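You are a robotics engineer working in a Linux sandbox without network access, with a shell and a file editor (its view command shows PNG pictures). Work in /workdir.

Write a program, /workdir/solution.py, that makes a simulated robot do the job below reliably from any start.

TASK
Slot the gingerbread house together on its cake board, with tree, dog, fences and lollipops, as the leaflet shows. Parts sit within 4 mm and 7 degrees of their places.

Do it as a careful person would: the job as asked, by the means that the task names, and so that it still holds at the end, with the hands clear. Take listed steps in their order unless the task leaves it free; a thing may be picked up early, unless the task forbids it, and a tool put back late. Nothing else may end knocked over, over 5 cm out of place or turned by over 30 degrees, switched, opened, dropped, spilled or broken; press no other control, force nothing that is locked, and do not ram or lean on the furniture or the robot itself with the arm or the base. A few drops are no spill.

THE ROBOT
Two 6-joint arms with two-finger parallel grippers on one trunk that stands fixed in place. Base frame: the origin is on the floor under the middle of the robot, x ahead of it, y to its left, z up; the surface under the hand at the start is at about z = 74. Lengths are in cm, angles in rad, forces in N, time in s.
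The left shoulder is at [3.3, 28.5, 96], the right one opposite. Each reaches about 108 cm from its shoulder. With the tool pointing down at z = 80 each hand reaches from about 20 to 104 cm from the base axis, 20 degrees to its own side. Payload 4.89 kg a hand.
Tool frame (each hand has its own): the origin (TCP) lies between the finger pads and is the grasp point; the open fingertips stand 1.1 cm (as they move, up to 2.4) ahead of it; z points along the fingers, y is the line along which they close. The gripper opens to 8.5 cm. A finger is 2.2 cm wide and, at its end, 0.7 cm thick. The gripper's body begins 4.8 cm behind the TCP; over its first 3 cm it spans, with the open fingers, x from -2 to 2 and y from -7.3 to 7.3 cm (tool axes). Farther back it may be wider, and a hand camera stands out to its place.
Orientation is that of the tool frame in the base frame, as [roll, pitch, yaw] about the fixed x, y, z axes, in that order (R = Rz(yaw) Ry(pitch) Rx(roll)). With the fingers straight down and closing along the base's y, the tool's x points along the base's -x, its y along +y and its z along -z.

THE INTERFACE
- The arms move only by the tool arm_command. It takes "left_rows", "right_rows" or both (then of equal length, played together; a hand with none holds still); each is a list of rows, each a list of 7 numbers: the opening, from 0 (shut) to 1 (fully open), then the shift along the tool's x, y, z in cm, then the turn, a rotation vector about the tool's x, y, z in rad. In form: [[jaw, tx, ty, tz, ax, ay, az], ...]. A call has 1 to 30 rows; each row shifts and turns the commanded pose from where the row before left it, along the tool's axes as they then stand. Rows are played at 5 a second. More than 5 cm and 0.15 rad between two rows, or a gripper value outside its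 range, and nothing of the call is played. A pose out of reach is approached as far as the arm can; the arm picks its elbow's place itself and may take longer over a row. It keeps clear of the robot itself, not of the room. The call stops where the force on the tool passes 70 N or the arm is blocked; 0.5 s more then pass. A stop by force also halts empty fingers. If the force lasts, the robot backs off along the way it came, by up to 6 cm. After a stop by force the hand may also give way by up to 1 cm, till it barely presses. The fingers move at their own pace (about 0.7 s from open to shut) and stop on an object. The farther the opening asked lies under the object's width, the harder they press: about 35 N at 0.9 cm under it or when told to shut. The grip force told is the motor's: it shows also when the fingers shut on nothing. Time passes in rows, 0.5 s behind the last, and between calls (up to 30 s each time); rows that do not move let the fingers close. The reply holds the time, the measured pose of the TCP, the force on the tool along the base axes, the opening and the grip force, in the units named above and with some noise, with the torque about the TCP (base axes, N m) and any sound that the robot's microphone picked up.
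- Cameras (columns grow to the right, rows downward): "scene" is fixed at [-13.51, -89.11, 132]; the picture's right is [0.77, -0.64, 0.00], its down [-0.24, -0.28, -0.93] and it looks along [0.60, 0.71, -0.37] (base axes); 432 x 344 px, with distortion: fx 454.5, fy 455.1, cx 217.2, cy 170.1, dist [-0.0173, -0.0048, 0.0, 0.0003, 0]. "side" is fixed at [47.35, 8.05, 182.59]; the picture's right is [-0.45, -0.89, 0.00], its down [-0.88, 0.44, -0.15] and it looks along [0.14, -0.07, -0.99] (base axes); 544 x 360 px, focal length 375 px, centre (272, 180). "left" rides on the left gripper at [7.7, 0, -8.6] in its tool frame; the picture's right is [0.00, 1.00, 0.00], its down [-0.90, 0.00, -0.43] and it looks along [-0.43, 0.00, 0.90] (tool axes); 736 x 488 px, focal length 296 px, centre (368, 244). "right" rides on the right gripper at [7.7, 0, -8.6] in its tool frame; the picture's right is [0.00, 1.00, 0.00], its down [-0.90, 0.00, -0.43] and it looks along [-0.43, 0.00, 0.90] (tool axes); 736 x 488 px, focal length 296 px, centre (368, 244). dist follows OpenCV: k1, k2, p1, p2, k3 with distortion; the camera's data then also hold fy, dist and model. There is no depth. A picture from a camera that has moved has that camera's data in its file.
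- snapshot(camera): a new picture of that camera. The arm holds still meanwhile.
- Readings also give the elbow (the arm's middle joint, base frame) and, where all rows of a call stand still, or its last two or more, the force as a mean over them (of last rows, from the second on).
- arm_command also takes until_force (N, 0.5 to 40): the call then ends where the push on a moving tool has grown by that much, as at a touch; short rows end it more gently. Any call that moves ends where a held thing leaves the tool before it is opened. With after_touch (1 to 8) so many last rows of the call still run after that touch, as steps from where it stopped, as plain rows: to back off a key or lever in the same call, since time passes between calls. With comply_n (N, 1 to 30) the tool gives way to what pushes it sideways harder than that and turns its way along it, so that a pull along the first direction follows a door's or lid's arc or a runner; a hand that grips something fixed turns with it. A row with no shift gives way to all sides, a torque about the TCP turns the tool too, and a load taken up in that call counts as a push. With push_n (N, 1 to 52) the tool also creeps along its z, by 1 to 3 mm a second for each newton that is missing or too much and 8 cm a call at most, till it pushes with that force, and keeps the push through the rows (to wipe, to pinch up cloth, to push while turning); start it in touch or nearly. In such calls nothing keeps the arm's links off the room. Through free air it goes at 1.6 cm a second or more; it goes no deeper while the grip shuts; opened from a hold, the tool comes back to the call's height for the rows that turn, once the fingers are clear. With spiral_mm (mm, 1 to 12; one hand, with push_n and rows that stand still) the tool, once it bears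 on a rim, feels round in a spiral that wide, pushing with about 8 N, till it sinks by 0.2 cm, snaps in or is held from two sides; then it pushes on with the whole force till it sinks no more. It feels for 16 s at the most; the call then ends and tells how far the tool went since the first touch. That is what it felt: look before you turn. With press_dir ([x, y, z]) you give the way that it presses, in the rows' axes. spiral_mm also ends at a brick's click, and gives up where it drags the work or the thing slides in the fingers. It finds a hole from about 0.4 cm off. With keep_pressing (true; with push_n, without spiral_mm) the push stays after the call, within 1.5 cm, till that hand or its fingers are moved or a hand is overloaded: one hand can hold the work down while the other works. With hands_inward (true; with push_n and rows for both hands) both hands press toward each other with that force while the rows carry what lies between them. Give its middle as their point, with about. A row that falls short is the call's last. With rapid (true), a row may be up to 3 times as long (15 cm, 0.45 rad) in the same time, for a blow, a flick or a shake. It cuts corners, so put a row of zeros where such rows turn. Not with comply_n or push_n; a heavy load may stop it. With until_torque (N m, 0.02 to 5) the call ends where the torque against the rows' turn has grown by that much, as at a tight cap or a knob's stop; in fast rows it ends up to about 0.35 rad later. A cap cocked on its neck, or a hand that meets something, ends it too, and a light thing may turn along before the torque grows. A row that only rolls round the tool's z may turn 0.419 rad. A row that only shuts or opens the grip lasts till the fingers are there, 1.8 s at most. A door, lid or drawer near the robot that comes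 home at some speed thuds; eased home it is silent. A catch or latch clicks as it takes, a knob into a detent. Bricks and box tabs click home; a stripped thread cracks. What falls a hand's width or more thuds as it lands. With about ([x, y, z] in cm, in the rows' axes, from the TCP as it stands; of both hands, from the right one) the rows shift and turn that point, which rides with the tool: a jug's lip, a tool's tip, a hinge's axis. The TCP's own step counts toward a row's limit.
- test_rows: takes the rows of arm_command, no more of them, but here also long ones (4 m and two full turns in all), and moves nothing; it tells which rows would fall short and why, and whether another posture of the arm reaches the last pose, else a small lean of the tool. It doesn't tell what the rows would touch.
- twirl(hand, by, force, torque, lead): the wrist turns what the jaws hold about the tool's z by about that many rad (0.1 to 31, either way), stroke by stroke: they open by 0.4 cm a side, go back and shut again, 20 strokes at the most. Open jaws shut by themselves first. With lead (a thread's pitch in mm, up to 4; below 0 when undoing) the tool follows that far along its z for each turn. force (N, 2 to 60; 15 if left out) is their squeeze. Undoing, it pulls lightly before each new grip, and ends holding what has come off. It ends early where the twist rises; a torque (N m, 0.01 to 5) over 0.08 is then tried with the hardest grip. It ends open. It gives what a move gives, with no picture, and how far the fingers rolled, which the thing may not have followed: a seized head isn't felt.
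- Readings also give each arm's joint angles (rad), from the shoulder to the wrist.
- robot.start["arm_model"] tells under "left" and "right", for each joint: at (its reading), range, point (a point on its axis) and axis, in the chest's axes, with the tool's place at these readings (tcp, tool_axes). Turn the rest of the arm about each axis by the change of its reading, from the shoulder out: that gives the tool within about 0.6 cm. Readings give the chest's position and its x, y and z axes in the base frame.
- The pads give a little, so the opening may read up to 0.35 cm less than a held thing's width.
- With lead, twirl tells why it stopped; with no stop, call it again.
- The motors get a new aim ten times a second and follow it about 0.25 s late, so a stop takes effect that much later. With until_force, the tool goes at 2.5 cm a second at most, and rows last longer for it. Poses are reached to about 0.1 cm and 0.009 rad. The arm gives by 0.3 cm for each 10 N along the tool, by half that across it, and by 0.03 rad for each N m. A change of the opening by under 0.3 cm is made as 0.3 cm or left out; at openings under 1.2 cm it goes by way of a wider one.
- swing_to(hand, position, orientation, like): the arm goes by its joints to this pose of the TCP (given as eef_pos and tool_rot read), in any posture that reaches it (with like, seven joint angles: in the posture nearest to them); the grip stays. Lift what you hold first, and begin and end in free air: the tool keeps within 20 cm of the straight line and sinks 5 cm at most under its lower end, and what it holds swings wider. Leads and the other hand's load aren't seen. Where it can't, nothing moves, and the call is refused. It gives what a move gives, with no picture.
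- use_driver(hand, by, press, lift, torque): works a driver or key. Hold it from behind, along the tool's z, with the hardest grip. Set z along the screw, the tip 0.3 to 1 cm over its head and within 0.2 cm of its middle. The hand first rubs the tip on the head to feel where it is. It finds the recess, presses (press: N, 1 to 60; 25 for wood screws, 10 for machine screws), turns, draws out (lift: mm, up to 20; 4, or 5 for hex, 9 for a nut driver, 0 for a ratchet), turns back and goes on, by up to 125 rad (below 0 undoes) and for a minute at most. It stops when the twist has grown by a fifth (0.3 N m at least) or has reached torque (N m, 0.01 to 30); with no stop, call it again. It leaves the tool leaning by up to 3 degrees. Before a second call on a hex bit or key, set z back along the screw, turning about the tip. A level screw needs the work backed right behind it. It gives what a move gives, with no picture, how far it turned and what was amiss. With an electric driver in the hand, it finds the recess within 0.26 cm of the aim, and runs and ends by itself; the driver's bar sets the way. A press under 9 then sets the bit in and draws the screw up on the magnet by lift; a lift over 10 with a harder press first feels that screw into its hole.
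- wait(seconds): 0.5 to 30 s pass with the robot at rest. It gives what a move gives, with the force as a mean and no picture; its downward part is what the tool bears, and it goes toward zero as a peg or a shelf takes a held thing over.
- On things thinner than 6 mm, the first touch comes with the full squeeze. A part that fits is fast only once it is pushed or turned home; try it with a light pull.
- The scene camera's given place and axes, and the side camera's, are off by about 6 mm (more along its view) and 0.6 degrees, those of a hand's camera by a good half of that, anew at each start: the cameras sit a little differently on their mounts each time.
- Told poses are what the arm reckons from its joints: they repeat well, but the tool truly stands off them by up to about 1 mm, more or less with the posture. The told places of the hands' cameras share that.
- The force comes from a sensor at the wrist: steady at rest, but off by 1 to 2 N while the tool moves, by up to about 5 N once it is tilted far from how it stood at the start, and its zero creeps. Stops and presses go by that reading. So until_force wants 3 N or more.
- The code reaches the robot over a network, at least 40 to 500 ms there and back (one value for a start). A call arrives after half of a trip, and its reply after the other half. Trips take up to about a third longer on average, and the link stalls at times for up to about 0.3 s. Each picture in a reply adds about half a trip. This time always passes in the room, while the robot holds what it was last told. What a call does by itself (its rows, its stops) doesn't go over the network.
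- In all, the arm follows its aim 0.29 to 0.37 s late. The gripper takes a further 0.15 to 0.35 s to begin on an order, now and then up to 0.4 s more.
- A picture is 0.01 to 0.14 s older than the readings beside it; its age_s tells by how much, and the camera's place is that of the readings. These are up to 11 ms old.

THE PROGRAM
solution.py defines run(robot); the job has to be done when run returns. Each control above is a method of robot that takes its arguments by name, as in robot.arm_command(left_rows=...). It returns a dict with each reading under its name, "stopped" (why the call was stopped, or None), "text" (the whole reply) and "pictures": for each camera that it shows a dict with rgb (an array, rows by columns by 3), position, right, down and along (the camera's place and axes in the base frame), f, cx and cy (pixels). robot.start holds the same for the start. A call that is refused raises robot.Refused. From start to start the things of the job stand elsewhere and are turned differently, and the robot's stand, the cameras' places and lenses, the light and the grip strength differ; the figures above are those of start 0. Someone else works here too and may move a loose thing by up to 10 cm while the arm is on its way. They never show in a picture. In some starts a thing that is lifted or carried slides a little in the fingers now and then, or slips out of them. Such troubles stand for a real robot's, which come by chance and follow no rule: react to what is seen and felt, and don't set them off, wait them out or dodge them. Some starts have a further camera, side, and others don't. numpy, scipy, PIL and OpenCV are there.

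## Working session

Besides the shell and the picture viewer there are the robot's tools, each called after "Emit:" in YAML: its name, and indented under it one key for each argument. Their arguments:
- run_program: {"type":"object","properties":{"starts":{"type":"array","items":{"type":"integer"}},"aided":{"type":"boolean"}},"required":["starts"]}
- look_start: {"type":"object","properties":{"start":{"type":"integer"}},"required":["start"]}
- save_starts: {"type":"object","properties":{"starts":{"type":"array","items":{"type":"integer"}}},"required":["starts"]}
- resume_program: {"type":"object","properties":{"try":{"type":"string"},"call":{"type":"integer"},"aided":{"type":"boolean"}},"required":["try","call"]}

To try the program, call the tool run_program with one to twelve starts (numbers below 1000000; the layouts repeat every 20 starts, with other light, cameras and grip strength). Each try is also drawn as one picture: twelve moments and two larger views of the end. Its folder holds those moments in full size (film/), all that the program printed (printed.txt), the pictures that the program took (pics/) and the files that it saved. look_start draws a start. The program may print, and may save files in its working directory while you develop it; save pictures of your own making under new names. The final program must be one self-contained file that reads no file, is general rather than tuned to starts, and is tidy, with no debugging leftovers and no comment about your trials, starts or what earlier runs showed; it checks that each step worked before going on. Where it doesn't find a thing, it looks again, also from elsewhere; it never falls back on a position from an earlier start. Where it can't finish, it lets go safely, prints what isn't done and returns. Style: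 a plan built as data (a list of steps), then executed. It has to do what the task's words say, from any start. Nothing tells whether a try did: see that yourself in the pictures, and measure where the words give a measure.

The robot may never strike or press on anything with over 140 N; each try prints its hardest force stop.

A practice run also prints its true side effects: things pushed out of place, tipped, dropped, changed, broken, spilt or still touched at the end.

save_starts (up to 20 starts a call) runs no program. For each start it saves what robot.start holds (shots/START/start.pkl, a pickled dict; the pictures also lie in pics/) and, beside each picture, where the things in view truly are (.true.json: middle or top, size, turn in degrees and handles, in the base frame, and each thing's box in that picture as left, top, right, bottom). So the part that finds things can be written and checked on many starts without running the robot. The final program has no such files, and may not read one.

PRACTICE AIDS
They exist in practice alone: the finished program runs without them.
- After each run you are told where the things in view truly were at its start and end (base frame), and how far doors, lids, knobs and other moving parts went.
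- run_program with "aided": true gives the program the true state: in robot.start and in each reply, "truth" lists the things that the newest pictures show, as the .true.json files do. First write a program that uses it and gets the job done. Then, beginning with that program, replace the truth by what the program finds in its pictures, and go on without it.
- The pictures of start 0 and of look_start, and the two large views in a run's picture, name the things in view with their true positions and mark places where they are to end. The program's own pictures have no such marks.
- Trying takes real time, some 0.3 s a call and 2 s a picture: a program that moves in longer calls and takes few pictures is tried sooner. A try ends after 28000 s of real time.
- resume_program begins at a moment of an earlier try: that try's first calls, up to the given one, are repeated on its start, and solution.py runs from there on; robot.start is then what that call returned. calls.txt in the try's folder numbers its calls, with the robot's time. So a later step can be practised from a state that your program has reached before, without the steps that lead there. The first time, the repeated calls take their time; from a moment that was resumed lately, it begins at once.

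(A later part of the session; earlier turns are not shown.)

```bash
cd /workdir; cat src/e_kit.py src/i_plan.py; cat devrun.py
```

```text
# ---------------------------------------------------- the parts and grips

HALF_TURN = turn(np.pi * Z)
BACK = shift(0, 0, -4.5)


@dataclass
class Pinch:
    """A width between the pads, how far under it the fingers are ordered and the force that this should give.

    The parts are soft and keep a dent, so the fingers are never told to shut on them.
    The pads touch in a "face", along a "line" that runs with the part's y, or at a "point",
    and they squash the part to a share of its size.
    """
    width: float
    under: float
    force: float
    touch: str
    squash: float = 1.0


FACES = Pinch(THICK, 0.08, 3.6, "face")
KNOB = Pinch(2.0, 0.18, 3.4, "point", 0.96)
ROD = Pinch(1.4, 0.18, 3.0, "line", 0.96)
RIM = Pinch(3.0, 0.1, 1.2, "line", 0.985)


@dataclass(eq=False)
class Grip:
    """A way to hold a part: the tool's pose in the part's frame.  A firm grip will do to set the part in."""
    tool: np.ndarray
    pinch: Pinch
    cost: float
    firm: bool

    @property
    def opening(self):
        return min(self.pinch.width + 1.2, FULL_OPENING)

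    def play(self):
        """The doubt of the held part's pose: it can slide along the pads and turn between them."""
        frame = self.tool @ shift(0, 0, 1.3)
        if self.pinch.touch == "line":
            frame = axes(frame[:3, 1], Y, frame[:3, 3])
        rocking, rolling = {"face": (0.01, 0.01), "line": (0.015, 0.1), "point": (0.1, 0.1)}[self.pinch.touch]
        return doubt((0.4, 0.04, 0.4, rocking, 0.12, rolling), frame)


def leaning(tilts):
    """Each tilt to either side, with the hand camera on either side."""
    return itertools.product(sorted({*tilts, *np.negative(tilts)}), (np.eye(4), HALF_TURN))


def pad_grips(centre, approach, cost, tilts=(0, 12, 19, 26, 38), closing=Y, pinch=FACES):
    """Grips with the ends of the pads round this centre."""
    back = shift(0, 0, 1.05 - fingertip(pinch.width))
    return [Grip(axes(closing, approach, centre) @ turn(tilt * DEG * Y) @ back @ flip,
                 pinch, cost + (tilt / 30) ** 2, True) for tilt, flip in leaning(tilts)]


def tip_grips(deepest, approach, closing, pinch, cost, tilts=(0, 15, 30), firm=True, easy_tilt=25):
    """Grips with the fingertips on a low thing; however they lean, they go no deeper than this point."""
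    grips = []
    for tilt, flip in leaning(tilts):
        inset = 0.5 - abs(tilt) / 200
        grips.append(Grip(axes(closing, approach, deepest) @ shift(0, 0, -inset * np.sin(abs(tilt) * DEG))
                          @ turn(tilt * DEG * Y) @ shift((1.1 - inset) * np.sign(tilt), 0, -fingertip(pinch.width))
                          @ flip, pinch, cost + (tilt / easy_tilt) ** 2, firm))
    return grips


def edge_grips(x, z, angle, width, cost=0.0):
    """Grips across two edges of a plate that lies on either face."""
    closing, pinch = np.cos(angle * DEG) * X + np.sin(angle * DEG) * Z, Pinch(width, 0.15, 2.5, "line")
    return [grip for side in (1, -1)
            for grip in tip_grips((x, side * 0.22, z), side * Y, closing, pinch, 1.5 + cost, (0, 15), False)]


def plate_grips(*spots):
    """Grips from the top at the first spot (x, z), and at a cost at the others and their mirror images."""
    (x, z), *others = spots
    return pad_grips((x, 0, z), -Z, 0) + [grip for x, z in others for side in (1, -1)
                                           for grip in pad_grips((side * x, 0, z), -Z, 0.7)]


def side_grips(x, z):
    return [grip for side in (1, -1) for grip in pad_grips((side * x, 0, z), -side * X, 2.5, (0, 25))]


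def heading(angle):
    return np.cos(angle * DEG) * X + np.sin(angle * DEG) * Y


@dataclass(eq=False)
class Kind:
    """A shape of part: its grips, the turns that leave it the same and the axes that may be up when it lies.

    A loose part comes lying on the table.  `twists` are turns of it that pictures hardly tell apart.
    A slight part bears only a very light grip and shows badly against the board.
    """
    solid: Solid
    grips: list
    alike: tuple = (np.eye(4), HALF_TURN)
    lying: tuple = (Y, -Y)
    twists: tuple = (np.eye(4),)
    loose: bool = False
    slight: bool = False


GABLE_KIND = Kind(GABLE, plate_grips((0, 10.95), (2.0, 9.6)) + side_grips(5.6, 3.5)
                  + edge_grips(4.22, 11.55, -35, 1.2) + edge_grips(-4.22, 11.55, 35, 1.2))
WALL_KIND = Kind(WALL, plate_grips((0, 5.55), (0.7, 5.55), (1.8, 5.55), (3.8, 5.6)) + side_grips(4.4, 5.0)
                 + edge_grips(0, 3.5, 90, 7.0) + edge_grips(2.1, 3.5, 90, 7.0, 0.5) + edge_grips(-2.1, 3.5, 90, 7.0, 0.5))
FORKED_KIND = Kind(FORKED_HALF, plate_grips((0, 5.45), (1.2, 4.0)) + side_grips(1.7, 2.6) + edge_grips(0, 1.2, 0, 6.4))
POINTED_KIND = Kind(POINTED_HALF, plate_grips((0, 8.2), (1.8, 4.0)) + side_grips(1.9, 2.0) + edge_grips(0, 0.4, 0, 6.4))
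DOG_KIND = Kind(DOG, plate_grips((-0.3, 3.5), (1.3, 3.6)) + side_grips(1.5, 3.4) + edge_grips(0, 0.9, 0, 5.6)
                + edge_grips(0.45, 2.2, 90, 4.4, 0.5), alike=(np.eye(4),))
FENCE_KIND = Kind(FENCE, plate_grips((0, 2.95), (1.6, 3.0)) + side_grips(1.7, 2.8) + edge_grips(0, 1.4, 0, 5.6)
                  + edge_grips(0, 2.25, 90, 4.5, 0.5))
ROOF_KIND = Kind(ROOF, [grip for angle in range(0, 180, 30) for grip in tip_grips(
    (0, 0, THICK + 0.2), -Z, heading(90 + angle), KNOB, 0.8 * abs(np.cos(angle * DEG)), (0, 15, 30, 45))]
    + [grip for x, y in ((3.2, 0), (-3.2, 0), (0, 5.6), (0, -5.6))
       for grip in pad_grips((x, y, THICK / 2), -unit(np.array([x, y, 0])), 4.0, (0, 30), Z)],
    lying=(Z,), loose=True)
ROLLS = [turn(angle * DEG * Y) for angle in range(0, 360, 30)]
STICK_KIND = Kind(STICK, [grip for y in (0, 2, -2, 3.8, -3.8) for roll in ROLLS
                          for grip in tip_grips(y * Y + 0.42 * roll[:3, 2], roll[:3, 2], roll[:3, 0], ROD, abs(y) / 4)],
                  alike=tuple(flip @ roll for flip in (np.eye(4), HALF_TURN) for roll in ROLLS),
                  lying=tuple(roll[:3, 2] for roll in ROLLS), loose=True)


def lollipop_kind(tone):
    """A lollipop is held across its head, and the hand leans so that it can set upright what it took lying.

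    One that lies close against something is taken almost along its stem, with the pads set aside to miss that.
    """
    head, grips = LOLLIPOP_HEAD * Z, []
    for angle in (0, 20, -20, 40, -40):
        across, _, up = turn(angle * DEG * Y)[:3, :3].T
        grips += pad_grips(head + 0.2 * up, -up, abs(angle) / 40, (0, 20, 40), across, RIM)
        for side in (Y, -Y):
            grips += tip_grips(head + 0.37 * side, side, across, RIM, abs(angle) / 40, (0, 25, 36, 45, 54), True, 60)
    for (angle, aside), sense, side in itertools.product(((54, 0.55), (61, 0.72), (68, 0.88)), (1, -1), (Y, -Y)):
        across, _, up = turn(sense * angle * DEG * Y)[:3, :3].T
        grips += tip_grips(head + 0.37 * side + aside * up, side, across, RIM, 3 * aside, (0,), False)
    twists = tuple(turn(angle * DEG * Z) for angle in (0, 30, -30, 90))
    return Kind(lollipop(tone), grips, twists=twists, loose=True, slight=True)


@dataclass(eq=False)
class Part(Body):
    """A part of the kit: packed in a rack or loose at first, then in a grip, at last in its seat on the board."""
    kind: Kind = None
    rack: Body = None
    slot: np.ndarray = None
    packed: bool = False
    grip: Grip = None
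    step: "Step" = None

    def take(self, hand, grip):
        self.hand, self.grip, self.packed = hand, grip, False
        self.pose, self.squash = inverse(grip.tool), grip.pinch.squash

    def leave(self, place):
        self.hand, self.grip, self.pose, self.squash = None, None, place, 1.0


def new_kit():
    """The two racks and all the parts, as the kit comes packed."""
    house, garden = Body(HOUSE_RACK, None, "house rack"), Body(GARDEN_RACK, None, "garden rack")
    contents = [("door gable", GABLE_KIND, house, 0, 2.5), ("window gable", GABLE_KIND, house, 0, 7.5),
                ("wall", WALL_KIND, house, 0, -2.5), ("wall", WALL_KIND, house, 0, -7.5),
                ("forked tree half", FORKED_KIND, garden, -3.9, 4), ("pointed tree half", POINTED_KIND, garden, 3.9, 4),
                ("dog", DOG_KIND, garden, 0, 0), ("fence", FENCE_KIND, garden, -3.9, -4),
                ("fence", FENCE_KIND, garden, 3.9, -4)]
    loose = [("roof panel", ROOF_KIND), ("roof panel", ROOF_KIND), ("red lollipop", lollipop_kind("red")),
             ("yellow lollipop", lollipop_kind("yellow")), ("peppermint stick", STICK_KIND)]
    return [garden, house], (
        [Part(kind.solid, None, name, None, kind, rack, shift(x, y, -RACK_DEPTH), True)
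         for name, kind, rack, x, y in contents]
        + [Part(kind.solid, None, name, None, kind) for name, kind in loose])


# --------------------------------------------------------------- the plan

def standing(x, y, depth=SLOT_DEPTH, yaw=0):
    return shift(x, y, -depth) @ turn(yaw * DEG * Z)


def roof_step(side):
    seat = shift(HOUSE_X + side * 3.61, HOUSE_Y, 10.675 - SLOT_DEPTH) @ turn(side * PITCH * Y)
    return Step("roof panel", seat, 1.3, tuple(seat[:3, 2]))


HOUSE_Y = (FRONT_Y + BACK_Y) / 2
PLAN = [
    Step("door gable", standing(HOUSE_X, FRONT_Y), SLOT_DEPTH),
    Step("window gable", standing(HOUSE_X, BACK_Y), SLOT_DEPTH),
    Step("wall", standing(HOUSE_X + 5.6, HOUSE_Y, 0, 90), 8.3),
    Step("wall", standing(HOUSE_X - 5.6, HOUSE_Y, 0, 90), 8.3),
    roof_step(1),
    roof_step(-1),
    Step("peppermint stick", shift(HOUSE_X, HOUSE_Y, 14.21 - SLOT_DEPTH), 0.8),
    Step("forked tree half", standing(-10.5, 5.2), SLOT_DEPTH),
    Step("pointed tree half", standing(-10.5, 5.2, 0, 90), 7.0),
    Step("dog", standing(-7.5, -2.2), SLOT_DEPTH),
    Step("fence", standing(-5.0, -8.2), SLOT_DEPTH),
    Step("fence", standing(-11.8, -8.2), SLOT_DEPTH),
    Step("red lollipop", standing(*BOARD_HOLES[0]), SLOT_DEPTH),
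    Step("yellow lollipop", standing(*BOARD_HOLES[1]), SLOT_DEPTH),
]


def run(robot):
    builder = Builder(robot, PLAN)
    try:
        builder.build()
    except (Trouble, robot.Refused) as trouble:
        print(f"Stopping: {trouble}")
    builder.finish()
    undone = [step.part for step in builder.undone()]
    print("Not done: " + ", ".join(undone) if undone else "The gingerbread house is finished.")
import pickle as _pk, time as _tm, re as _re, traceback as _tb
np.set_printoptions(precision=2,suppress=True,linewidth=200)
_LOG=[]; _S=dict(calls=0,depth=0,rig=None,builder=None); _F=open('trace.txt','w')
def _t(*a): print(f"[{_S['calls']}]"+' '*_S['depth'],*a,file=_F,flush=True)
def _d(a,b):
    s=to_step(inverse(a)@b); return f"{s[:3].round(2)}{np.degrees(s[3:]).round(1)}".replace('  ',' ')
def _desc(s): return f"{s.hand[0]}{'' if s.place is None else '/%d'%np.degrees(np.arccos(-s.tool[2,2].clip(-1,1)))}:w{s.grip.pinch.width}:{s.cost:.1f}+{s.crowding or 0:.1f}"
class _Robot:
    def __init__(s,r): s.r=r; s.start=r.start; s.Refused=r.Refused
    def snapshot(s,**k): _S['calls']+=1; return s.r.snapshot(**k)
    def arm_command(s,**k):
        _S['calls']+=1; r=s.r.arm_command(**k); h='left' if 'left_rows' in k else 'right'
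        o={a:b for a,b in k.items() if 'rows' not in a and a!='press_dir'}
        extra=[l for l in r['text'].split('\n') if l.strip() and not _re.match(r'(time|left_|right_|chest|truth)',l)]
        if r['stopped'] or any('ound' in l or 'heard' in l for l in extra):
            _t('cmd',h,o,'pos',np.array(r[h+'_eef_pos']),'F',np.array(r[h+'_contact_force']),'w',r[h+'_grip_width'],'|',(r['stopped'] or '')[:60],'|',' '.join(extra)[:260] if 'push_n' in o or not r['stopped'] or 'ound' in r['text'] else '')
        _S['last']=r; return r
_oldview=Rig.view
def _view(self,hand,picture=None):
    v=_oldview(self,hand,picture); sc=_S['builder'].scene
    _LOG.append(dict(hand=hand,call=_S['calls'] if picture is None else 0,f=v.focal,tools=v.tools,openings=v.openings,mount=v.mount.pose.copy(),nominal=self.nominal[hand],gains=v.mount.gains,time=self.reading['time'],
        bodies=[(k,b.name,b.pose.copy(),b.hand,b in self.bodies) for k,b in enumerate([sc.board,sc.leaflet]+sc.racks+sc.parts) if b.pose is not None],truth=self.reading.get('truth')))
    v.number=len(_LOG)-1
    return v
Rig.view=_view
_oldfit=fit
def fit(views,free,*a,**k):
    first={b:b.pose for b in free}; m=_oldfit(views,free,*a,**k)
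    _t('fit',[v.number for v in views] if len(views)<7 else len(views),*[f"{b.name} {m[b].found}/{m[b].expected}={m[b].share:.2f} {_d(first[b],b.pose)}" for b in free])
    return m
def _wrap(cls,name,before=None,after=None):
    old=getattr(cls,name)
    def new(s,*a,**k):
        _t(name,*(before(s,*a,**k) if before else ())); _S['depth']+=1
        try: r=old(s,*a,**k)
        except Trouble as e: _t('TROUBLE',e); raise
        finally: _S['depth']-=1
        if after: _t(' ->',*after(s,r,*a,**k))
        return r
    setattr(cls,name,new)
def _truth(rig,body):
    key={'wall':'gingerbread wall','dog':'gingerbread dog','fence':'gingerbread fence'}.get(body.name,body.name)
    T=[t for t in rig.reading.get('truth') or [] if t['name']==key]
    if not T or body.pose is None: return ()
    m=carry(rig.where(body),body.solid.middle); t=min(T,key=lambda t:np.linalg.norm(m-t['centre']))
    return 'vs truth',(m-t['centre']).round(2),'tilt',t['tilt']
_n=lambda s,*a,**k:[x.name for x in a if isinstance(x,Body)]+[x for x in a if isinstance(x,str)]
_wrap(Builder,'carry_out',lambda s,st:(st.part,'t=%.0f cpu=%.0f'%(s.rig.reading['time'],_tm.process_time())))
_oldchain=Planner.course
def _chain(s,part,step):
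    t=_tm.process_time(); r=_oldchain(s,part,step)
    import sys
    if sys._getframe(1).f_code.co_name in('pick_up','deliver'): _t('chain','' if r[0] is step else 'STOPOVER',*map(_desc,r[1] or ()),'cpu %.1f'%(_tm.process_time()-t))
    return r
Planner.course=_chain
_oldplay=Rig.play
def _play(s,hand,poses,*a,**k):
    r=_oldplay(s,hand,poses,*a,**k)
    if not r and poses and not s.reading['stopped']: _t('SHORT',hand,_d(poses[-1],s.tool(hand)),s.force(hand),len(poses),a,k,s.reading['text'][-400:].replace('\n',' '))
    return r
Rig.play=_play
_oldpinch=Builder.pinch
def _pinch(s,hand,*a):
    c=_S['calls']; T=s.rig.tool(hand); f=s.rig.force(hand); e=_d(s.rig.aim[hand],T); r=_oldpinch(s,hand,*a)
    _t('pinch',r,'tries',(_S['calls']-c+1)//2,'err before',e,'moved',_d(T,s.rig.tool(hand)),'dF',(s.rig.force(hand)-f).round(1)); return r
Builder.pinch=_pinch
_wrap(Scene,'line_up',None,lambda s,r,v,p,h:_truth(s.rig,p)); _wrap(Builder,'put_down',_n)
_wrap(Builder,'grasp',_n,lambda s,r,h,*a:('width',s.rig.opening(h),'grip',s.rig.grip_force(h),s.rig.force(h)))
_wrap(Builder,'lay_down',_n,lambda s,r,*a:(r,)); _wrap(Builder,'set_in',_n,lambda s,r,*a:(r,))
_wrap(Builder,'hand_over',_n)
_oldlower=Builder.lower
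def _lower(s,part,step,goal):
    rig=s.rig; seat=goal@part.pose; notes=[]; play=rig.play; hand=part.hand; f0=rig.force(hand)
    def spy(h,poses,*a,**k):
        r=play(h,poses,*a,**k)
        if k.get('rest'):
            st=to_step(inverse(seat)@rig.where(part)); f=(rig.force(h)-f0)@seat[:3,:3]
            notes.append(f"    {st[0]:5.2f} {st[1]:5.2f} {st[2]:5.2f} rot {np.degrees(st[3:]).round(2)} F {f.round(1)} g {rig.grip_force(h)}")
        return r
    rig.play=spy; _t('lower',part.name)
    try: return _oldlower(s,part,step,goal)
    finally: del rig.play; print('\n'.join(notes),file=_F,flush=True)
Builder.lower=_lower
_wrap(Builder,'is_seated',_n,lambda s,r,v,p:(r,*_truth(s.rig,p)))
_wrap(Builder,'inspect'); _wrap(Builder,'recover')
_wrap(Scene,'locate',_n,lambda s,r,p:(p.middle,*_truth(s.rig,p)))
_wrap(Scene,'hunt',_n); _wrap(Scene,'find_holder',_n,lambda s,r,v,b:(r,)); _wrap(Scene,'find_part',_n,lambda s,r,v,p:(r,*_truth(s.rig,p)))
_wrap(Scene,'has_moved',_n,lambda s,r,*a:(r,))
_wrap(Scene,'gauge',_n,lambda s,r,v,p,**k:_truth(s.rig,p))
_wrap(Scene,'survey',None,lambda s,r:('leaflet',None if s.leaflet.pose is None else (s.leaflet.middle,np.degrees(to_step(s.leaflet.pose)[5])),*_truth(s.rig,s.leaflet),[_d(s.rig.nominal[h],s.rig.mounts[h].pose) for h in HANDS]))
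_init=Builder.__init__
def _newinit(s,robot,plan): _S['builder']=s; _init(s,robot,plan)
Builder.__init__=_newinit
_run=run
def run(robot):
    try: _run(_Robot(robot))
    except Exception: _t(_tb.format_exc()); raise
    finally: _t('end cpu',_tm.process_time()); _pk.dump(_LOG,open('log.pkl','wb'))
```

```bash
cd /workdir; cat src/g_planner.py
```

```text
# ----------------------------------------------------- choosing the grips

HAND_OVER_COST = 5.0
RELAY_COST = 2.0
LIFT = 2.5 * Z


@dataclass(eq=False)
class Step:
    """A part, its seat on the board, and how far from there and which way it first touches.

    A seat that serves only as a stopover names what it is in.
    """
    part: str
    seat: np.ndarray
    entry: float
    way: tuple = (0, 0, 1)
    stopover: Body = None


@dataclass(eq=False)
class Stance:
    """A hand on a part.  If the part rests at a place, `lift` takes it clear of there."""
    hand: str
    grip: Grip
    cost: float = 0.0
    place: np.ndarray = None
    lift: np.ndarray = None
    crowding: float = None
    opening: float = None

    @property
    def tool(self):
        return self.place @ self.grip.tool


def tightness(room, least):
    """What it costs to work with so little room."""
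    return np.inf if room < least else 4 * max(0.6 - room, 0)


def hand_overs(chain):
    return [(a, b) for a, b in zip(chain, chain[1:]) if a.hand != b.hand and len(chain) < 4]


class Planner:
    """Chooses the hands and grips that take a part from where it is to its seat."""

    def __init__(self, scene):
        self.scene, self.rig = scene, scene.rig
        self.failures = []

    def stances(self, grips, places, lift, hands=HANDS):
        """The stances within reach, cheapest first.  Those like one that has failed cost more."""
        options = []
        for grip, place in itertools.product(grips, places):
            tool = place @ grip.tool
            for hand in hands if tool[2, 2] < -0.3 else ():
                strain = self.rig.arms[hand].strain(tool, tool @ BACK, shift(lift) @ tool)
                if strain < np.inf:
                    strain += sum(1.5 for failed in self.failures
                                  if failed.hand == hand and is_near(failed.tool, tool, 3, 0.3))
                    options.append(Stance(hand, grip, grip.cost + strain + 3 * (1 + tool[2, 2]), place, lift))
        return sorted(options, key=lambda stance: stance.cost)

    def crowding(self, part, stance):
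        """What it costs that the hand has little room at a stance, on its way there and with the part lifted."""
        if stance.place is not None and stance.crowding is None:
            grip, tool, options = stance.grip, stance.tool, []
            for opening, cost in ((grip.opening, 0), (grip.pinch.width + 0.6, 1.0)):
                sweep = [(between(tool, tool @ BACK, share), opening) for share in (0, 0.4, 1)]
                sweep += [(shift(share * stance.lift) @ tool, grip.pinch.width) for share in (0, 0.4, 1)]
                room = 0.6
                for place, width in sweep:
                    room = min(room, self.rig.hand_room(place, gripper(width), (), [part], 0.6)) if room > 0 else room
                fits = room > 0 and clearance(gripper(opening), grip.tool, part.solid, np.eye(4), 0.3) > 0.05
                options.append((cost + tightness(room, 0.04) if fits else np.inf, opening))
                if options[0][0] < 1 or room < -0.35:
                    break
            stance.crowding, stance.opening = min(options)
            if stance.crowding < np.inf and not self.rig.has_room(stance.hand, tool):
                stance.crowding = np.inf
        return stance.crowding or 0.0

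    def way_out(self, part):
        """The least lift that takes a part at rest clear of what is around it."""
        up = part.pose[:3, 2] if part.pose[2, 2] > 0.75 and part.kind is not STICK_KIND else Z
        for height in (2.5, 4, 6, 9):
            lifted = shift(height * up) @ part.pose
            if all(clearance(part.solid, lifted, body.solid, body.pose, 0.6) > 0.5
                   for body in self.rig.bodies if body.hand is None and body is not part):
                return height * up
        return 4 * up

    def holder(self, step):
        return step.stopover or self.scene.board

    def way_in(self, step):
        return self.holder(step).pose[:3, :3] @ step.way

    def stopovers(self, part, step):
        """Seats in which a part can stand until it is taken up in another grip."""
        if part.hand is None and part.pose[2, 2] > 0.95:
            return []
        if part.kind.slight:
            return [replace(step, seat=step.seat @ turn(yaw * DEG * Z), stopover=self.scene.board) for yaw in (90, 50, -50)]
        return [Step(part.name, part.slot, RACK_DEPTH, stopover=part.rack)] if self.scene.knows(part.rack) else []

    def course(self, part, step):
        """The step, or a stopover on the way to it, and the stances for that.  A slight part is seldom handed over."""
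        fallback = step, None
        for goal in [step] + self.stopovers(part, step):
            _, chain = self.chain(part, goal)
            if chain and not (part.kind.slight and hand_overs(chain)):
                return goal, chain
            if chain and not fallback[1]:
                fallback = goal, chain
        return fallback

    def chain(self, part, step):
        """The cost and the stances of the best way from where a part is to its seat.

        Of two or three stances, the part is handed over where the hand changes.
        Of four, it is laid on the table at the second and taken up at the third.
        """
        grips = part.kind.grips
        if part.hand:
            starts, grips = [Stance(part.hand, part.grip)], [part.grip] + grips
        else:
            starts = self.stances(grips, [part.pose], self.way_out(part))
        seats = [self.holder(step).pose @ step.seat @ twist for twist in part.kind.alike]
        ends = self.stances([grip for grip in grips if grip.firm], seats, (step.entry + 1) * self.way_in(step))
        chains = [(a, b) for a in starts for b in ends if a.hand == b.hand and a.grip is b.grip]
        best = self.cheapest(part, chains, (np.inf, None))
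        if best[0] > HAND_OVER_COST + min((a.cost for a in starts), default=0) + min((b.cost for b in ends), default=0):
            ends = [b for b in ends if b.grip is not part.grip]
            if part.kind.loose:
                best = self.cheapest(part, self.relays(part, starts, ends), best)
            if best[1] is None or not part.kind.loose:
                ends = self.roomy(part, ends, 40)
                starts = self.roomy(part, starts, 3200 // max(len(ends), 1))
                best = self.cheapest(part, [(a, b) for a in starts for b in ends if a.hand != b.hand], best)
            if best[1] is None:
                middles = [grip for grip in part.kind.grips if grip.firm][::len(part.kind.grips) // 100 + 1]
                best = self.cheapest(part, [(a, Stance(other(a.hand), grip, grip.cost), b) for a in starts[:8]
                                            for b in ends[:8] if a.hand == b.hand for grip in middles], best)
        return best

    def roomy(self, part, stances, count):
        """The cheapest stances that have room, so many for each hand."""
        chosen = []
        for stance in stances:
            if sum(s.hand == stance.hand for s in chosen) < count and self.crowding(part, stance) < np.inf:
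                chosen.append(stance)
        return chosen

    def cheapest(self, part, chains, best):
        def least_cost(chain):
            return (sum(stance.cost for stance in chain) + HAND_OVER_COST * len(hand_overs(chain))
                    + RELAY_COST * (len(chain) == 4))

        for chain in sorted(chains, key=least_cost):
            cost = least_cost(chain)
            if cost >= best[0]:
                break
            for stance in chain:
                cost += self.crowding(part, stance) if cost < best[0] else 0
            for a, b in hand_overs(chain):
                cost += grips_clash(a.grip, b.grip) if cost < best[0] else 0
            if cost < best[0] and all(self.meeting(part, a, b) is not None for a, b in hand_overs(chain)):
                best = cost, chain
        return best

    def relays(self, part, starts, ends):
        """Chains that lay the part on a bare spot of the table and take it up again in another grip."""
        def few(stances, up):
            bottom = (part.solid.outline @ up).min()
            return self.roomy(part, [s for s in stances if s.grip.tool[:3, 2] @ up < -0.3 and
                                     (carry(s.grip.tool, gripper(s.grip.pinch.width).skin) @ up).min() > bottom], 10)

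        def legs(stances, place):
            pairs = [(a, b) for a in stances for b in self.stances([a.grip], [place], LIFT, [a.hand])]
            return sorted(pairs, key=lambda pair: pair[0].cost + (pair[0].crowding or 0) + pair[1].cost)[:3]

        spots, chains = self.open_spots(part, 8), []
        for up in sorted(part.kind.lying, key=lambda up: -up @ self.rig.where(part)[2, :3])[:2]:
            firsts, lasts = few(starts, up), few(ends, up)
            for (point, risk), yaw in itertools.product(spots, YAWS[::3]):
                lying = yaw @ inverse(axes(X if abs(up[1]) > 0.5 else Y, up))
                place = arranged(part.solid, lying[None], point * (1, 1, 0))[0]
                takes = legs(lasts, place)
                if takes and self.rig.hand_room(shift(LIFT) @ place, part.solid, (), [part], 1.6) > 1.5:
                    chains += [(a, replace(down, cost=down.cost + risk), taken, b)
                               for a, down in legs(firsts, place) for b, taken in takes]
        return chains

    def meeting(self, part, giver, taker):
        """A pose of the part at which one hand can take it from the other, low over bare table if it may be."""
        rig, grips = self.rig, {giver.hand: giver.grip, taker.hand: taker.grip}
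        left, right = (grips[hand].tool for hand in HANDS)
        middle = axes(right[:3, 2] - left[:3, 2], -(left + right)[:3, 2], (left + right)[:3, 3] / 2)
        options = []
        for (point, risk), height, yaw, lean in itertools.product(self.open_spots(part, 12), (10, 15, 21, 27),
                                                                  (0, 25, -25), (0, -25)):
            place = shift(point + height * Z) @ turn(yaw * DEG * Z) @ turn(lean * DEG * Y) @ inverse(middle)
            strains = [rig.arms[hand].strain(place @ grip.tool, place @ grip.tool @ BACK) for hand, grip in grips.items()]
            options.append((risk + 0.1 * height + sum(strains), place))
        for cost, place in sorted(options, key=lambda option: option[0])[:60]:
            if cost == np.inf:
                break
            postures = {hand: rig.arms[hand].posture(place @ grip.tool) for hand, grip in grips.items()}
            if rig.links_room("left", postures["left"], postures["right"])[0] > ROOM and all(
                    rig.arm_room(hand, postures[hand]) > 2
                    and rig.hand_room(place @ grip.tool, gripper(grip.opening), [(part.solid, inverse(grip.tool))],
                                      [part], ROOM + 0.5) > ROOM + 0.4 for hand, grip in grips.items()):
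                return place
        return None

    def showplace(self, part, stance):
        """A pose of the hand, leaning as at the stance, that holds a part over bare table for the other hand to see."""
        rig, options = self.rig, []
        for (point, risk), height, yaw in itertools.product(self.open_spots(part, 12), (11, 16, 22), range(-90, 91, 30)):
            tool = shift(point + height * Z) @ turn(yaw * DEG * Z) @ pose(stance.tool[:3, :3])
            cost = risk + 0.1 * height + abs(yaw) / 90 + abs(point[1]) / 20 + rig.arms[stance.hand].strain(tool)
            if cost < np.inf:
                options.append((cost, tool))
        for _, tool in sorted(options, key=lambda option: option[0]):
            if (rig.hand_room(tool, gripper(stance.opening), rig.load(stance.hand), (), ROOM + 0.5) > ROOM + 0.4
                    and rig.has_room(stance.hand, tool)):
                return tool
        return shift(stance.lift) @ stance.tool

    def open_spots(self, part, count):
        """Points of the table, well apart, each with a measure of how near it is to other things or to the edge."""
        points = np.array([(x, y, TABLE) for x in range(36, 91, 3) for y in range(-45, 46, 3)], float)
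        room = np.min([body.solid.distance(carry(inverse(body.pose), points + 0.5 * Z), 12).clip(0, 12)
                       for body in self.rig.bodies if body.hand is None and body is not part], 0)
        risks = 0.2 * (12 - room) + 0.4 * np.array([max(10 - self.scene.inland(point), 0) for point in points])
        spots = []
        for k in np.argsort(risks + 0.03 * np.linalg.norm(points[:, :2] - (52, 0), axis=1)):
            if len(spots) < count and all(np.linalg.norm(points[k] - point) > 7 for point, _ in spots):
                spots.append((points[k], risks[k]))
        return spots


@functools.lru_cache(None)
def grips_clash(first, second):
    """What it costs to have one hand at each of two grips of a part."""
    if not -0.8 < first.tool[:3, 2] @ second.tool[:3, 2] < 0.6:
        return np.inf
    return tightness(min(clearance(gripper(first.opening), first.tool @ a, gripper(second.opening), second.tool @ b, 0.7)
                         for a, b in ((np.eye(4), np.eye(4)), (BACK, np.eye(4)), (np.eye(4), BACK))), 0.25)
```

```bash
cd /workdir; cat src/c_vision.py
```

```text
# --------------------------------------------------------------- pictures

# For each tone, boxes of hue (degrees), saturation and brightness as a multiple of the table's.
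WHITE = ((-99, 399), (-1, 0.11), (0.85, 9))
TONES = {
    "biscuit": [((14, 31), (0.15, 2), (0.1, 9))],
    "wood": [((31, 64), (0.27, 0.64), (0.35, 9))],
    "fir": [((76, 140), (0.30, 2), (0.1, 1.6))],
    "white": [WHITE],
    "red": [((-30, 13), (0.22, 2), (0.2, 9))],
    "yellow": [((41, 66), (0.36, 2), (0.5, 9)), ((38, 66), (0.58, 2), (0.1, 9))],
    "stem": [((-99, 399), (-1, 0.11), (0.7, 9)), ((15, 80), (-1, 0.22), (0.7, 9)), ((175, 260), (-1, 0.25), (0.6, 9))],
    "mint": [WHITE, ((-30, 16), (0.05, 2), (0.3, 9))],
    "paper": [((-99, 399), (-1, 0.10), (0.6, 9)), ((0, 80), (-1, 0.16), (0.8, 9))],
    "table": [((92, 155), (0.11, 0.29), (0.25, 1.7))],
}
SOFTNESS = np.float32([2.5, 0.035, 0.15])
TABLE_COLOUR = np.float32([0.866, 1.07, 0.882])
CONTRASTS = np.float32([[1, 0, 0.12], [-1, -0.7, 0.22], [0, 0.7, 0.06]])
GAMMA = 2.2


def shades(colours):
    """Hue, saturation and brightness of balanced colours."""
    result = cv2.cvtColor(np.float32(colours).reshape(1, -1, 3), cv2.COLOR_RGB2HSV).reshape(colours.shape)
    result[..., 0] = (result[..., 0] + 60) % 360 - 60
    return result


def likeness(shade, tone):
    """How well shades match a tone, from 0 to 1."""
    within = [(np.minimum(shade - low, high - shade) / SOFTNESS).min(-1)
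              for low, high in np.float32(TONES[tone]).transpose(0, 2, 1)]
    return np.clip(0.5 + np.max(within, 0) / 2, 0, 1)


@dataclass(eq=False)
class Mount:
    """Where a camera sits in its tool frame, by how much that may be off, and its colour gains."""
    pose: np.ndarray
    margin: float = 0.9
    gains: np.ndarray = None

    def balance(self, pictures):
        """Sets the gains so that the green table in these pictures gets its own colour."""
        colours = np.vstack([np.float32(rgb[::4, ::4]).reshape(-1, 3) for rgb in pictures])
        hue, saturation, brightness = shades(colours).T
        green = (np.abs(hue - 125) < 45) & (np.abs(saturation - 0.2) < 0.1) & (brightness > 60)
        self.gains = TABLE_COLOUR / (np.median(colours[green], 0) if green.any() else 130 * TABLE_COLOUR)


class View:
    """One picture of a hand camera, with the state of both hands at that moment."""

    def __init__(self, hand, picture, tools, openings, mount):
        self.hand, self.tools, self.openings, self.mount = hand, tools, openings, mount
        self.focal, self.centre = picture["f"], np.array([picture["cx"], picture["cy"]]) - 0.5
        self.rgb = np.asarray(picture["rgb"])
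        self.size = np.array(self.rgb.shape[1::-1])
        self.error = np.eye(4)

    def light(self):
        """The picture in linear light, balanced and a little smoothed."""
        return cv2.GaussianBlur(np.float32((self.rgb + 1.0) * self.mount.gains) ** GAMMA, (0, 0), 0.6)

    def shade(self):
        return shades(self.light ** (1 / GAMMA))

    @property
    def camera(self):
        return self.tools[self.hand] @ self.error @ self.mount.pose

    def where(self, body):
        """The body's pose in the base frame when the picture was taken."""
        if body.hand is None:
            return body.pose
        tool = self.tools[body.hand] @ (self.error if body.hand == self.hand else np.eye(4))
        return tool * (1, body.squash, 1, 1) @ body.pose

    def pixels(self, seen):
        """Pixels of points that are given in the camera's frame."""
        return seen[..., :2] / np.maximum(seen[..., 2:], 1e-3) * self.focal + self.centre

    def project(self, points):
        return self.pixels(carry(inverse(self.camera), points))

    def rays(self, pixels):
        flat = (np.asarray(pixels, float) - self.centre) / self.focal
        return np.concatenate([flat, np.ones_like(flat[..., :1])], -1) @ self.camera[:3, :3].T

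    def on_level(self, pixels, height):
        rays, eye = self.rays(pixels), self.camera[:3, 3]
        return eye + rays * (height - eye[2]) / np.minimum(rays[..., 2:], -1e-3)

    def framed(self, pixels, border=3):
        return ((pixels > border) & (pixels < self.size - 1 - border)).all(-1)

    def grippers(self):
        return [Body(gripper(self.openings[hand], self.mount.margin if hand == self.hand else 0.25), np.eye(4),
                     hand=hand) for hand in self.tools]

    def cast(self, rays, bodies):
        """For each ray from the camera, its run to the first body that it meets and the tone there."""
        run, tones = np.full(len(rays), np.inf), np.full(len(rays), "table", "U8")
        directions = unit(rays)
        for body in bodies:
            into = inverse(self.where(body))
            eye, local = carry(into, self.camera[:3, 3]), rays @ into[:3, :3].T
            ahead = body.solid.middle - eye
            beside = ahead @ ahead - np.maximum(directions @ into[:3, :3].T @ ahead, 0) ** 2
            near = np.flatnonzero(beside < body.solid.radius ** 2 + 0.5)
            for prism in body.solid.prisms if len(near) else ():
                hits = prism.first_hit(eye, local[near])
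                closer = hits < run[near]
                run[near[closer]], tones[near[closer]] = hits[closer], prism.tone or ""
        return run, tones


def sample(image, pixels, border=cv2.BORDER_REPLICATE):
    return cv2.remap(image, pixels.astype(np.float32), None, cv2.INTER_LINEAR, borderMode=border)


def visible_edges(view, body, others):
    """Indices of the body's edge points that the view should show against another tone."""
    solid = body.solid
    into_camera = inverse(view.camera) @ view.where(body)
    points, first, second = solid.edges[:, :3], solid.edges[:, 6:9], solid.edges[:, 9:12]
    to_eye = unit(inverse(into_camera)[:3, 3] - points)
    a, b = (first * to_eye).sum(1), (second * to_eye).sum(1)
    crease = solid.edges[:, 12] > 0
    seen = carry(into_camera, points)
    index = np.flatnonzero(np.where(crease, a > 0.15, (a > 0) != (b > 0)) & (seen[:, 2] > 2)
                           & view.framed(view.pixels(seen), 5))
    if not len(index):
        return index
    blockers = [other for other in others if other is not body] + view.grippers()
    pixels, normals, lengths = edge_pixels(view, body, index)
    depth = seen[index, 2]
    lifted = carry(view.where(body), points[index] + 0.04 * (first[index] + second[index]))
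    own_run, _ = view.cast(lifted - view.camera[:3, 3], [body])
    run, tones = view.cast(view.rays(np.vstack([pixels - 2 * normals, pixels + 2.5 * normals])), blockers)
    behind_run, behind = view.cast(view.rays(pixels + 2.5 * normals), [body])
    (inner_run, outer_run), outer = run.reshape(2, -1), tones[len(index):]
    outer = np.where(behind_run < outer_run, behind, outer)
    clear = (own_run > 1) & (np.minimum(inner_run, outer_run) > depth - 0.25) & (lengths > 0.25)
    return index[clear & (crease[index] | (outer != solid.tones[index]))]


def edge_pixels(view, body, index):
    """Pixels of edge points, the outward normals there and how much the edges are foreshortened."""
    edges = body.solid.edges[index]
    into_camera = inverse(view.camera) @ view.where(body)
    seen = carry(into_camera, edges[:, :3])
    pixels = view.pixels(seen)
    along = view.pixels(carry(into_camera, edges[:, :3] + 0.01 * edges[:, 3:6])) - pixels
    outward = edges[:, 9:12] + edges[:, 6:9] * (edges[:, 12:] == 0)
    out = view.pixels(carry(into_camera, edges[:, :3] + 0.01 * outward)) - pixels
    normals = unit(along[:, ::-1] * (1, -1))
    normals *= np.where((normals * out).sum(1) < 0, -1, 1)[:, None]
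    return pixels, normals, np.linalg.norm(along, axis=1) * seen[:, 2] / (0.01 * view.focal)


def find_edges(view, pixels, normals, tones, creases, reach):
    """Searches along the normals for where each tone ends.  Returns the offsets and their strengths."""
    offsets = np.arange(-reach - 3, reach + 3.01, 0.5)
    light = sample(view.light, pixels[:, None] + offsets[:, None] * normals[:, None])
    colours = light ** (1 / GAMMA)
    inner = shades((colours[:, :-12] + 2 * colours[:, 2:-10]) / 3)
    outer = shades((colours[:, 12:] + 2 * colours[:, 10:-2]) / 3)
    change = np.log((colours[:, 3:-9] + 0.03) / (colours[:, 9:-3] + 0.03)) @ CONTRASTS
    strength = np.linalg.norm(change, axis=2)
    score = np.tanh(strength / 0.25)
    for tone in np.unique(tones):
        rows = tones == tone
        darker = np.clip(np.log(inner[rows, :, 2] / outer[rows, :, 2]) / 0.25, 0, 1)
        score[rows] *= likeness(inner[rows], tone)
        if tone != "stem":
            score[rows] *= np.maximum(1 - likeness(outer[rows], tone), darker * creases[rows, None])
    best = np.argmax(score * (1 + 0.3 * strength.clip(0, 1)) * (1 - 0.4 * (offsets[6:-6] / reach) ** 2), 1)
    rows = np.arange(len(pixels))
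    centre = best + 6
    direction = light[rows, centre - 4] - light[rows, centre + 4]
    window = light[rows[:, None], centre[:, None] + np.arange(-6, 7)]
    profile = (window * direction[:, None]).sum(2)
    slope = np.maximum(profile[:, :-2] - profile[:, 2:], 0)
    peak = np.argmax(slope[:, 2:-2], 1) + 2
    slope = np.maximum(slope - 0.4 * slope[rows, peak][:, None], 0) * (np.abs(np.arange(11) - peak[:, None]) <= 3)
    middle = (slope * (np.arange(11) - 5)).sum(1) / np.maximum(slope.sum(1), 1e-9)
    return offsets[centre] + middle / 2, score[rows, best]


@dataclass
class Match:
    """How many of a body's edge points should show, and how many of them were found in place."""
    expected: int = 0
    found: int = 0

    @property
    def share(self):
        return self.found / max(self.expected, 1)


def fit(views, free, others=(), reaches=(8, 4, 2), loose_views=None, mounts=None):
    """Moves bodies until their edges lie on those in the pictures.

    `free` maps each body to the doubt of its pose, `loose_views` does so for the
    hands' poses in the views and `mounts` for the cameras in the hands.  Returns
    a Match for each body.
    """
    unknowns = ([(body, "pose", weights) for body, weights in free.items()]
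                + [(view, "error", weights) for view, weights in (loose_views or {}).items()]
                + [(mount, "pose", weights) for mount, weights in (mounts or {}).items()])
    columns = {id(owner): slice(6 * k, 6 * k + 6) for k, (owner, _, _) in enumerate(unknowns)}
    first = [getattr(owner, name) for owner, name, _ in unknowns]
    prior = block_diag(*[weights for _, _, weights in unknowns])
    bodies = list(free) + [body for body in others if body not in free]
    matches = {}
    for reach in reaches:
        found = []
        matches = {body: Match() for body in free}
        for view, body in itertools.product(views, free):
            index = visible_edges(view, body, bodies)
            if len(index):
                pixels, normals, _ = edge_pixels(view, body, index)
                offsets, scores = find_edges(view, pixels, normals, body.solid.tones[index],
                                             body.solid.edges[index, 12] > 0, reach)
                good = scores > 0.2
                matches[body].expected += len(index)
                found.append((view, body, body.solid.edges[index[good], :3],
                              (pixels + offsets[:, None] * normals)[good], normals[good], scores[good]))
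        for scale in (reach, reach / 2, max(reach / 4, 0.5), max(reach / 4, 0.5)):
            matrix = prior.copy()
            vector = -prior @ np.concatenate([to_step(inverse(start) @ getattr(owner, name))
                                              for start, (owner, name, _) in zip(first, unknowns)])
            for match in matches.values():
                match.found = 0
            for view, body, points, targets, normals, scores in found:
                residuals, jacobian = _linearise(view, body, points, targets, normals, columns, len(prior))
                weights = scores / (1 + (residuals / scale) ** 2) ** 2
                matrix += jacobian.T @ (jacobian * weights[:, None])
                vector -= jacobian.T @ (residuals * weights)
                matches[body].found += int((np.abs(residuals) < 1.2).sum())
            step = np.linalg.solve(matrix, vector)
            for owner, name, _ in unknowns:
                setattr(owner, name, getattr(owner, name) @ from_step(step[columns[id(owner)]]))
    return matches


def _linearise(view, body, points, targets, normals, columns, count):
    into_camera = inverse(view.camera) @ view.where(body)
    seen = carry(into_camera, points)
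    residuals = ((view.pixels(seen) - targets) * normals).sum(1)
    slope = np.c_[normals, -(normals * seen[:, :2]).sum(1) / seen[:, 2]] * view.focal / seen[:, 2:]
    jacobian = np.zeros((len(points), count))

    def enter(owner, frame, sign):
        if id(owner) in columns:
            local = slope @ frame[:3, :3]
            jacobian[:, columns[id(owner)]] = sign * np.c_[local, np.cross(carry(inverse(frame), seen), local)]

    enter(body, into_camera, 1)
    enter(view.mount, np.eye(4), -1)
    if body.hand != view.hand:
        enter(view, inverse(view.mount.pose), -1)
    return residuals, jacobian


class Clues:
    """What a view shows of some tones beyond what the known bodies and the table account for."""
    STEP = 4

    def __init__(self, view, known, tones):
        self.view, self.into = view, inverse(view.camera)
        columns, rows = view.size // self.STEP
        grid = np.stack(np.meshgrid(np.arange(columns), np.arange(rows)), -1).reshape(-1, 2)
        run, expected = view.cast(view.rays((grid + 0.5) * self.STEP - 0.5), list(known) + view.grippers())
        self.depth = np.float32(np.minimum(run, 999).reshape(rows, columns))
        shade = cv2.resize(view.shade, None, fx=0.5, fy=0.5, interpolation=cv2.INTER_NEAREST_EXACT)

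        def region(tone, growth=1):
            mask = cv2.dilate(np.uint8(expected == tone).reshape(rows, columns), np.ones((growth, growth)))
            return cv2.resize(mask, shade.shape[1::-1], interpolation=cv2.INTER_NEAREST)

        def showing(tone):
            return likeness(shade, tone) * (cv2.dilate(likeness(shade, "red"), np.ones((9, 9))) if tone == "mint" else 1)

        usual = sum(region(tone) * likeness(shade, tone) for tone in np.unique(expected) if tone)
        self.maps = {tone: np.float32((showing(tone) - usual) * (1 - (region(tone, 3) | region("", 3)))) for tone in tones}

    def at(self, points, tone):
        """For rows of points, from 1 where the tone shows there to -1 where the view passes through, and if in sight."""
        seen = carry(self.into, points)
        pixels = self.view.pixels(seen)
        in_sight = (sample(self.depth, (pixels + 0.5) / self.STEP - 0.5) > seen[..., 2] - 1) & self.view.framed(pixels, 0)
        return sample(self.maps[tone], (pixels - 1) / 2) * in_sight, in_sight


def evidence(clues, points, tone):
    """What the views that have these points in sight say of the tone there, on the whole."""
    values, sights = np.sum([clue.at(points, tone) for clue in clues], 0)
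    return values / (sights + 2)


def support(clues, solid, poses):
    """The area that the solid accounts for in a mean view that has it in sight, at each of these poses."""
    total, views = np.zeros((2, len(poses)))
    for prism, clue in itertools.product(solid.shown, clues):
        points = prism.filling @ poses[:, :3, :3].transpose(0, 2, 1) + poses[:, None, :3, 3]
        directions = np.einsum("ni,nij->nj", unit(points[:, 0] - clue.view.camera[:3, 3]), poses[:, :3, :3])
        values, sights = clue.at(points, prism.tone)
        total += prism.seen_area(directions) * values.mean(1)
        views += sights.mean(1) / len(solid.shown)
    return total / (views + 2)


def arranged(solid, rotations, middles):
    """Poses with these rotations that have the solid's middle at these points, or clear of the table."""
    poses = rotations.copy()
    poses[:, :3, 3] = middles - poses[:, :3, :3] @ solid.middle
    poses[:, 2, 3] = np.maximum(poses[:, 2, 3], TABLE - (poses[:, 2, :3] @ solid.skin.T).min(1))
    return poses


def polish(clues, solid, start, spread):
    """Searches about a pose, so far along and about the base's axes, for the one with the most support."""
    random, best, area = np.random.default_rng(0), start, 0
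    for scale in (1, 1, 0.6, 0.4, 0.25, 0.15):
        steps = random.normal(size=(120, 6)) * spread * scale
        steps[0] = 0
        poses = arranged(solid, turns(steps[:, 3:]) @ best, carry(best, solid.middle) + steps[:, :3])
        areas = support(clues, solid, poses)
        best, area = poses[areas.argmax()], areas.max()
    return area, best


YAWS = turns(np.arange(36)[:, None] * 10 * DEG * Z)
ANY_TURN = np.concatenate([YAWS @ turn(angle * DEG * axis) for angle, axis in ((0, X), (90, X), (-90, X), (90, Y))]
                          + [turns(Rotation.random(1200, 0).as_rotvec())])
CELL = 0.6
GRID = np.stack(np.meshgrid(np.arange(20, 135, CELL), np.arange(-70, 70, CELL), [TABLE], indexing="ij"), -1)[:, :, 0]


def table_outline(views):
    """The corners of the table's top, as far as the views show it."""
    bare = [sample(likeness(view.shade, "table"), view.project(GRID), cv2.BORDER_CONSTANT) > 0.6 for view in views]
    _, labels, sizes, _ = cv2.connectedComponentsWithStats(cv2.erode(np.uint8(np.any(bare, 0)), np.ones((3, 3))))
    large = 1 + np.flatnonzero(sizes[1:, cv2.CC_STAT_AREA] > 400)
    return cv2.convexHull(np.float32(GRID[np.isin(labels, large), :2])) if len(large) else None


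def search(clues, solid, table, level=False):
    """The likeliest poses of a solid over the table, best first; a level one stands upright on the table."""
    prism, random = solid.shown[0], np.random.default_rng(0)
    heights = [prism.filling[:, 2].mean() - solid.skin[:, 2].min()] if level else [0.6, 1.6, 2.8, 4.2, 6, 9, 13]
    size = np.sqrt(prism.seen_area(np.eye(3)).max())
    top = cv2.fillConvexPoly(np.zeros(GRID.shape[:2]), np.int32((table - GRID[0, 0, :2])[..., ::-1] / CELL), 1)
    votes = np.array([cv2.GaussianBlur(evidence(clues, GRID + height * Z, prism.tone).clip(0, 1) * top,
                                       (0, 0), size / CELL / 3) for height in heights])
    rotations = np.tile(YAWS, (20, 1, 1)) if level else ANY_TURN
    reach = 0.1 * size + 0.3
    spread = np.array((reach, reach, 0, 0, 0, 0.08) if level else (reach, reach, 0.5, 0.12, 0.12, 0.12))
    found = []
    while len(found) < 12 and votes.max() > 0.03:
        layer, row, column = np.unravel_index(votes.argmax(), votes.shape)
        votes[:, np.linalg.norm(GRID - GRID[row, column], axis=2) < 0.8 * size + 1] = 0
        middles = (GRID[row, column] + heights[layer] * Z + rotations[:, :3, :3] @ (solid.middle - prism.filling.mean(0))
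                   + level * random.normal(size=(len(rotations), 3)) * spread[:3])
        poses = arranged(solid, rotations, middles * (1, 1, not level))
        found += [polish(clues, solid, poses[index], spread) for index in np.argsort(-support(clues, solid, poses))[:4]]
    found.sort(key=lambda item: -item[0])
    return [place for area, place in found[:8] if area > 0.5 * abs(found[0][0])]
```

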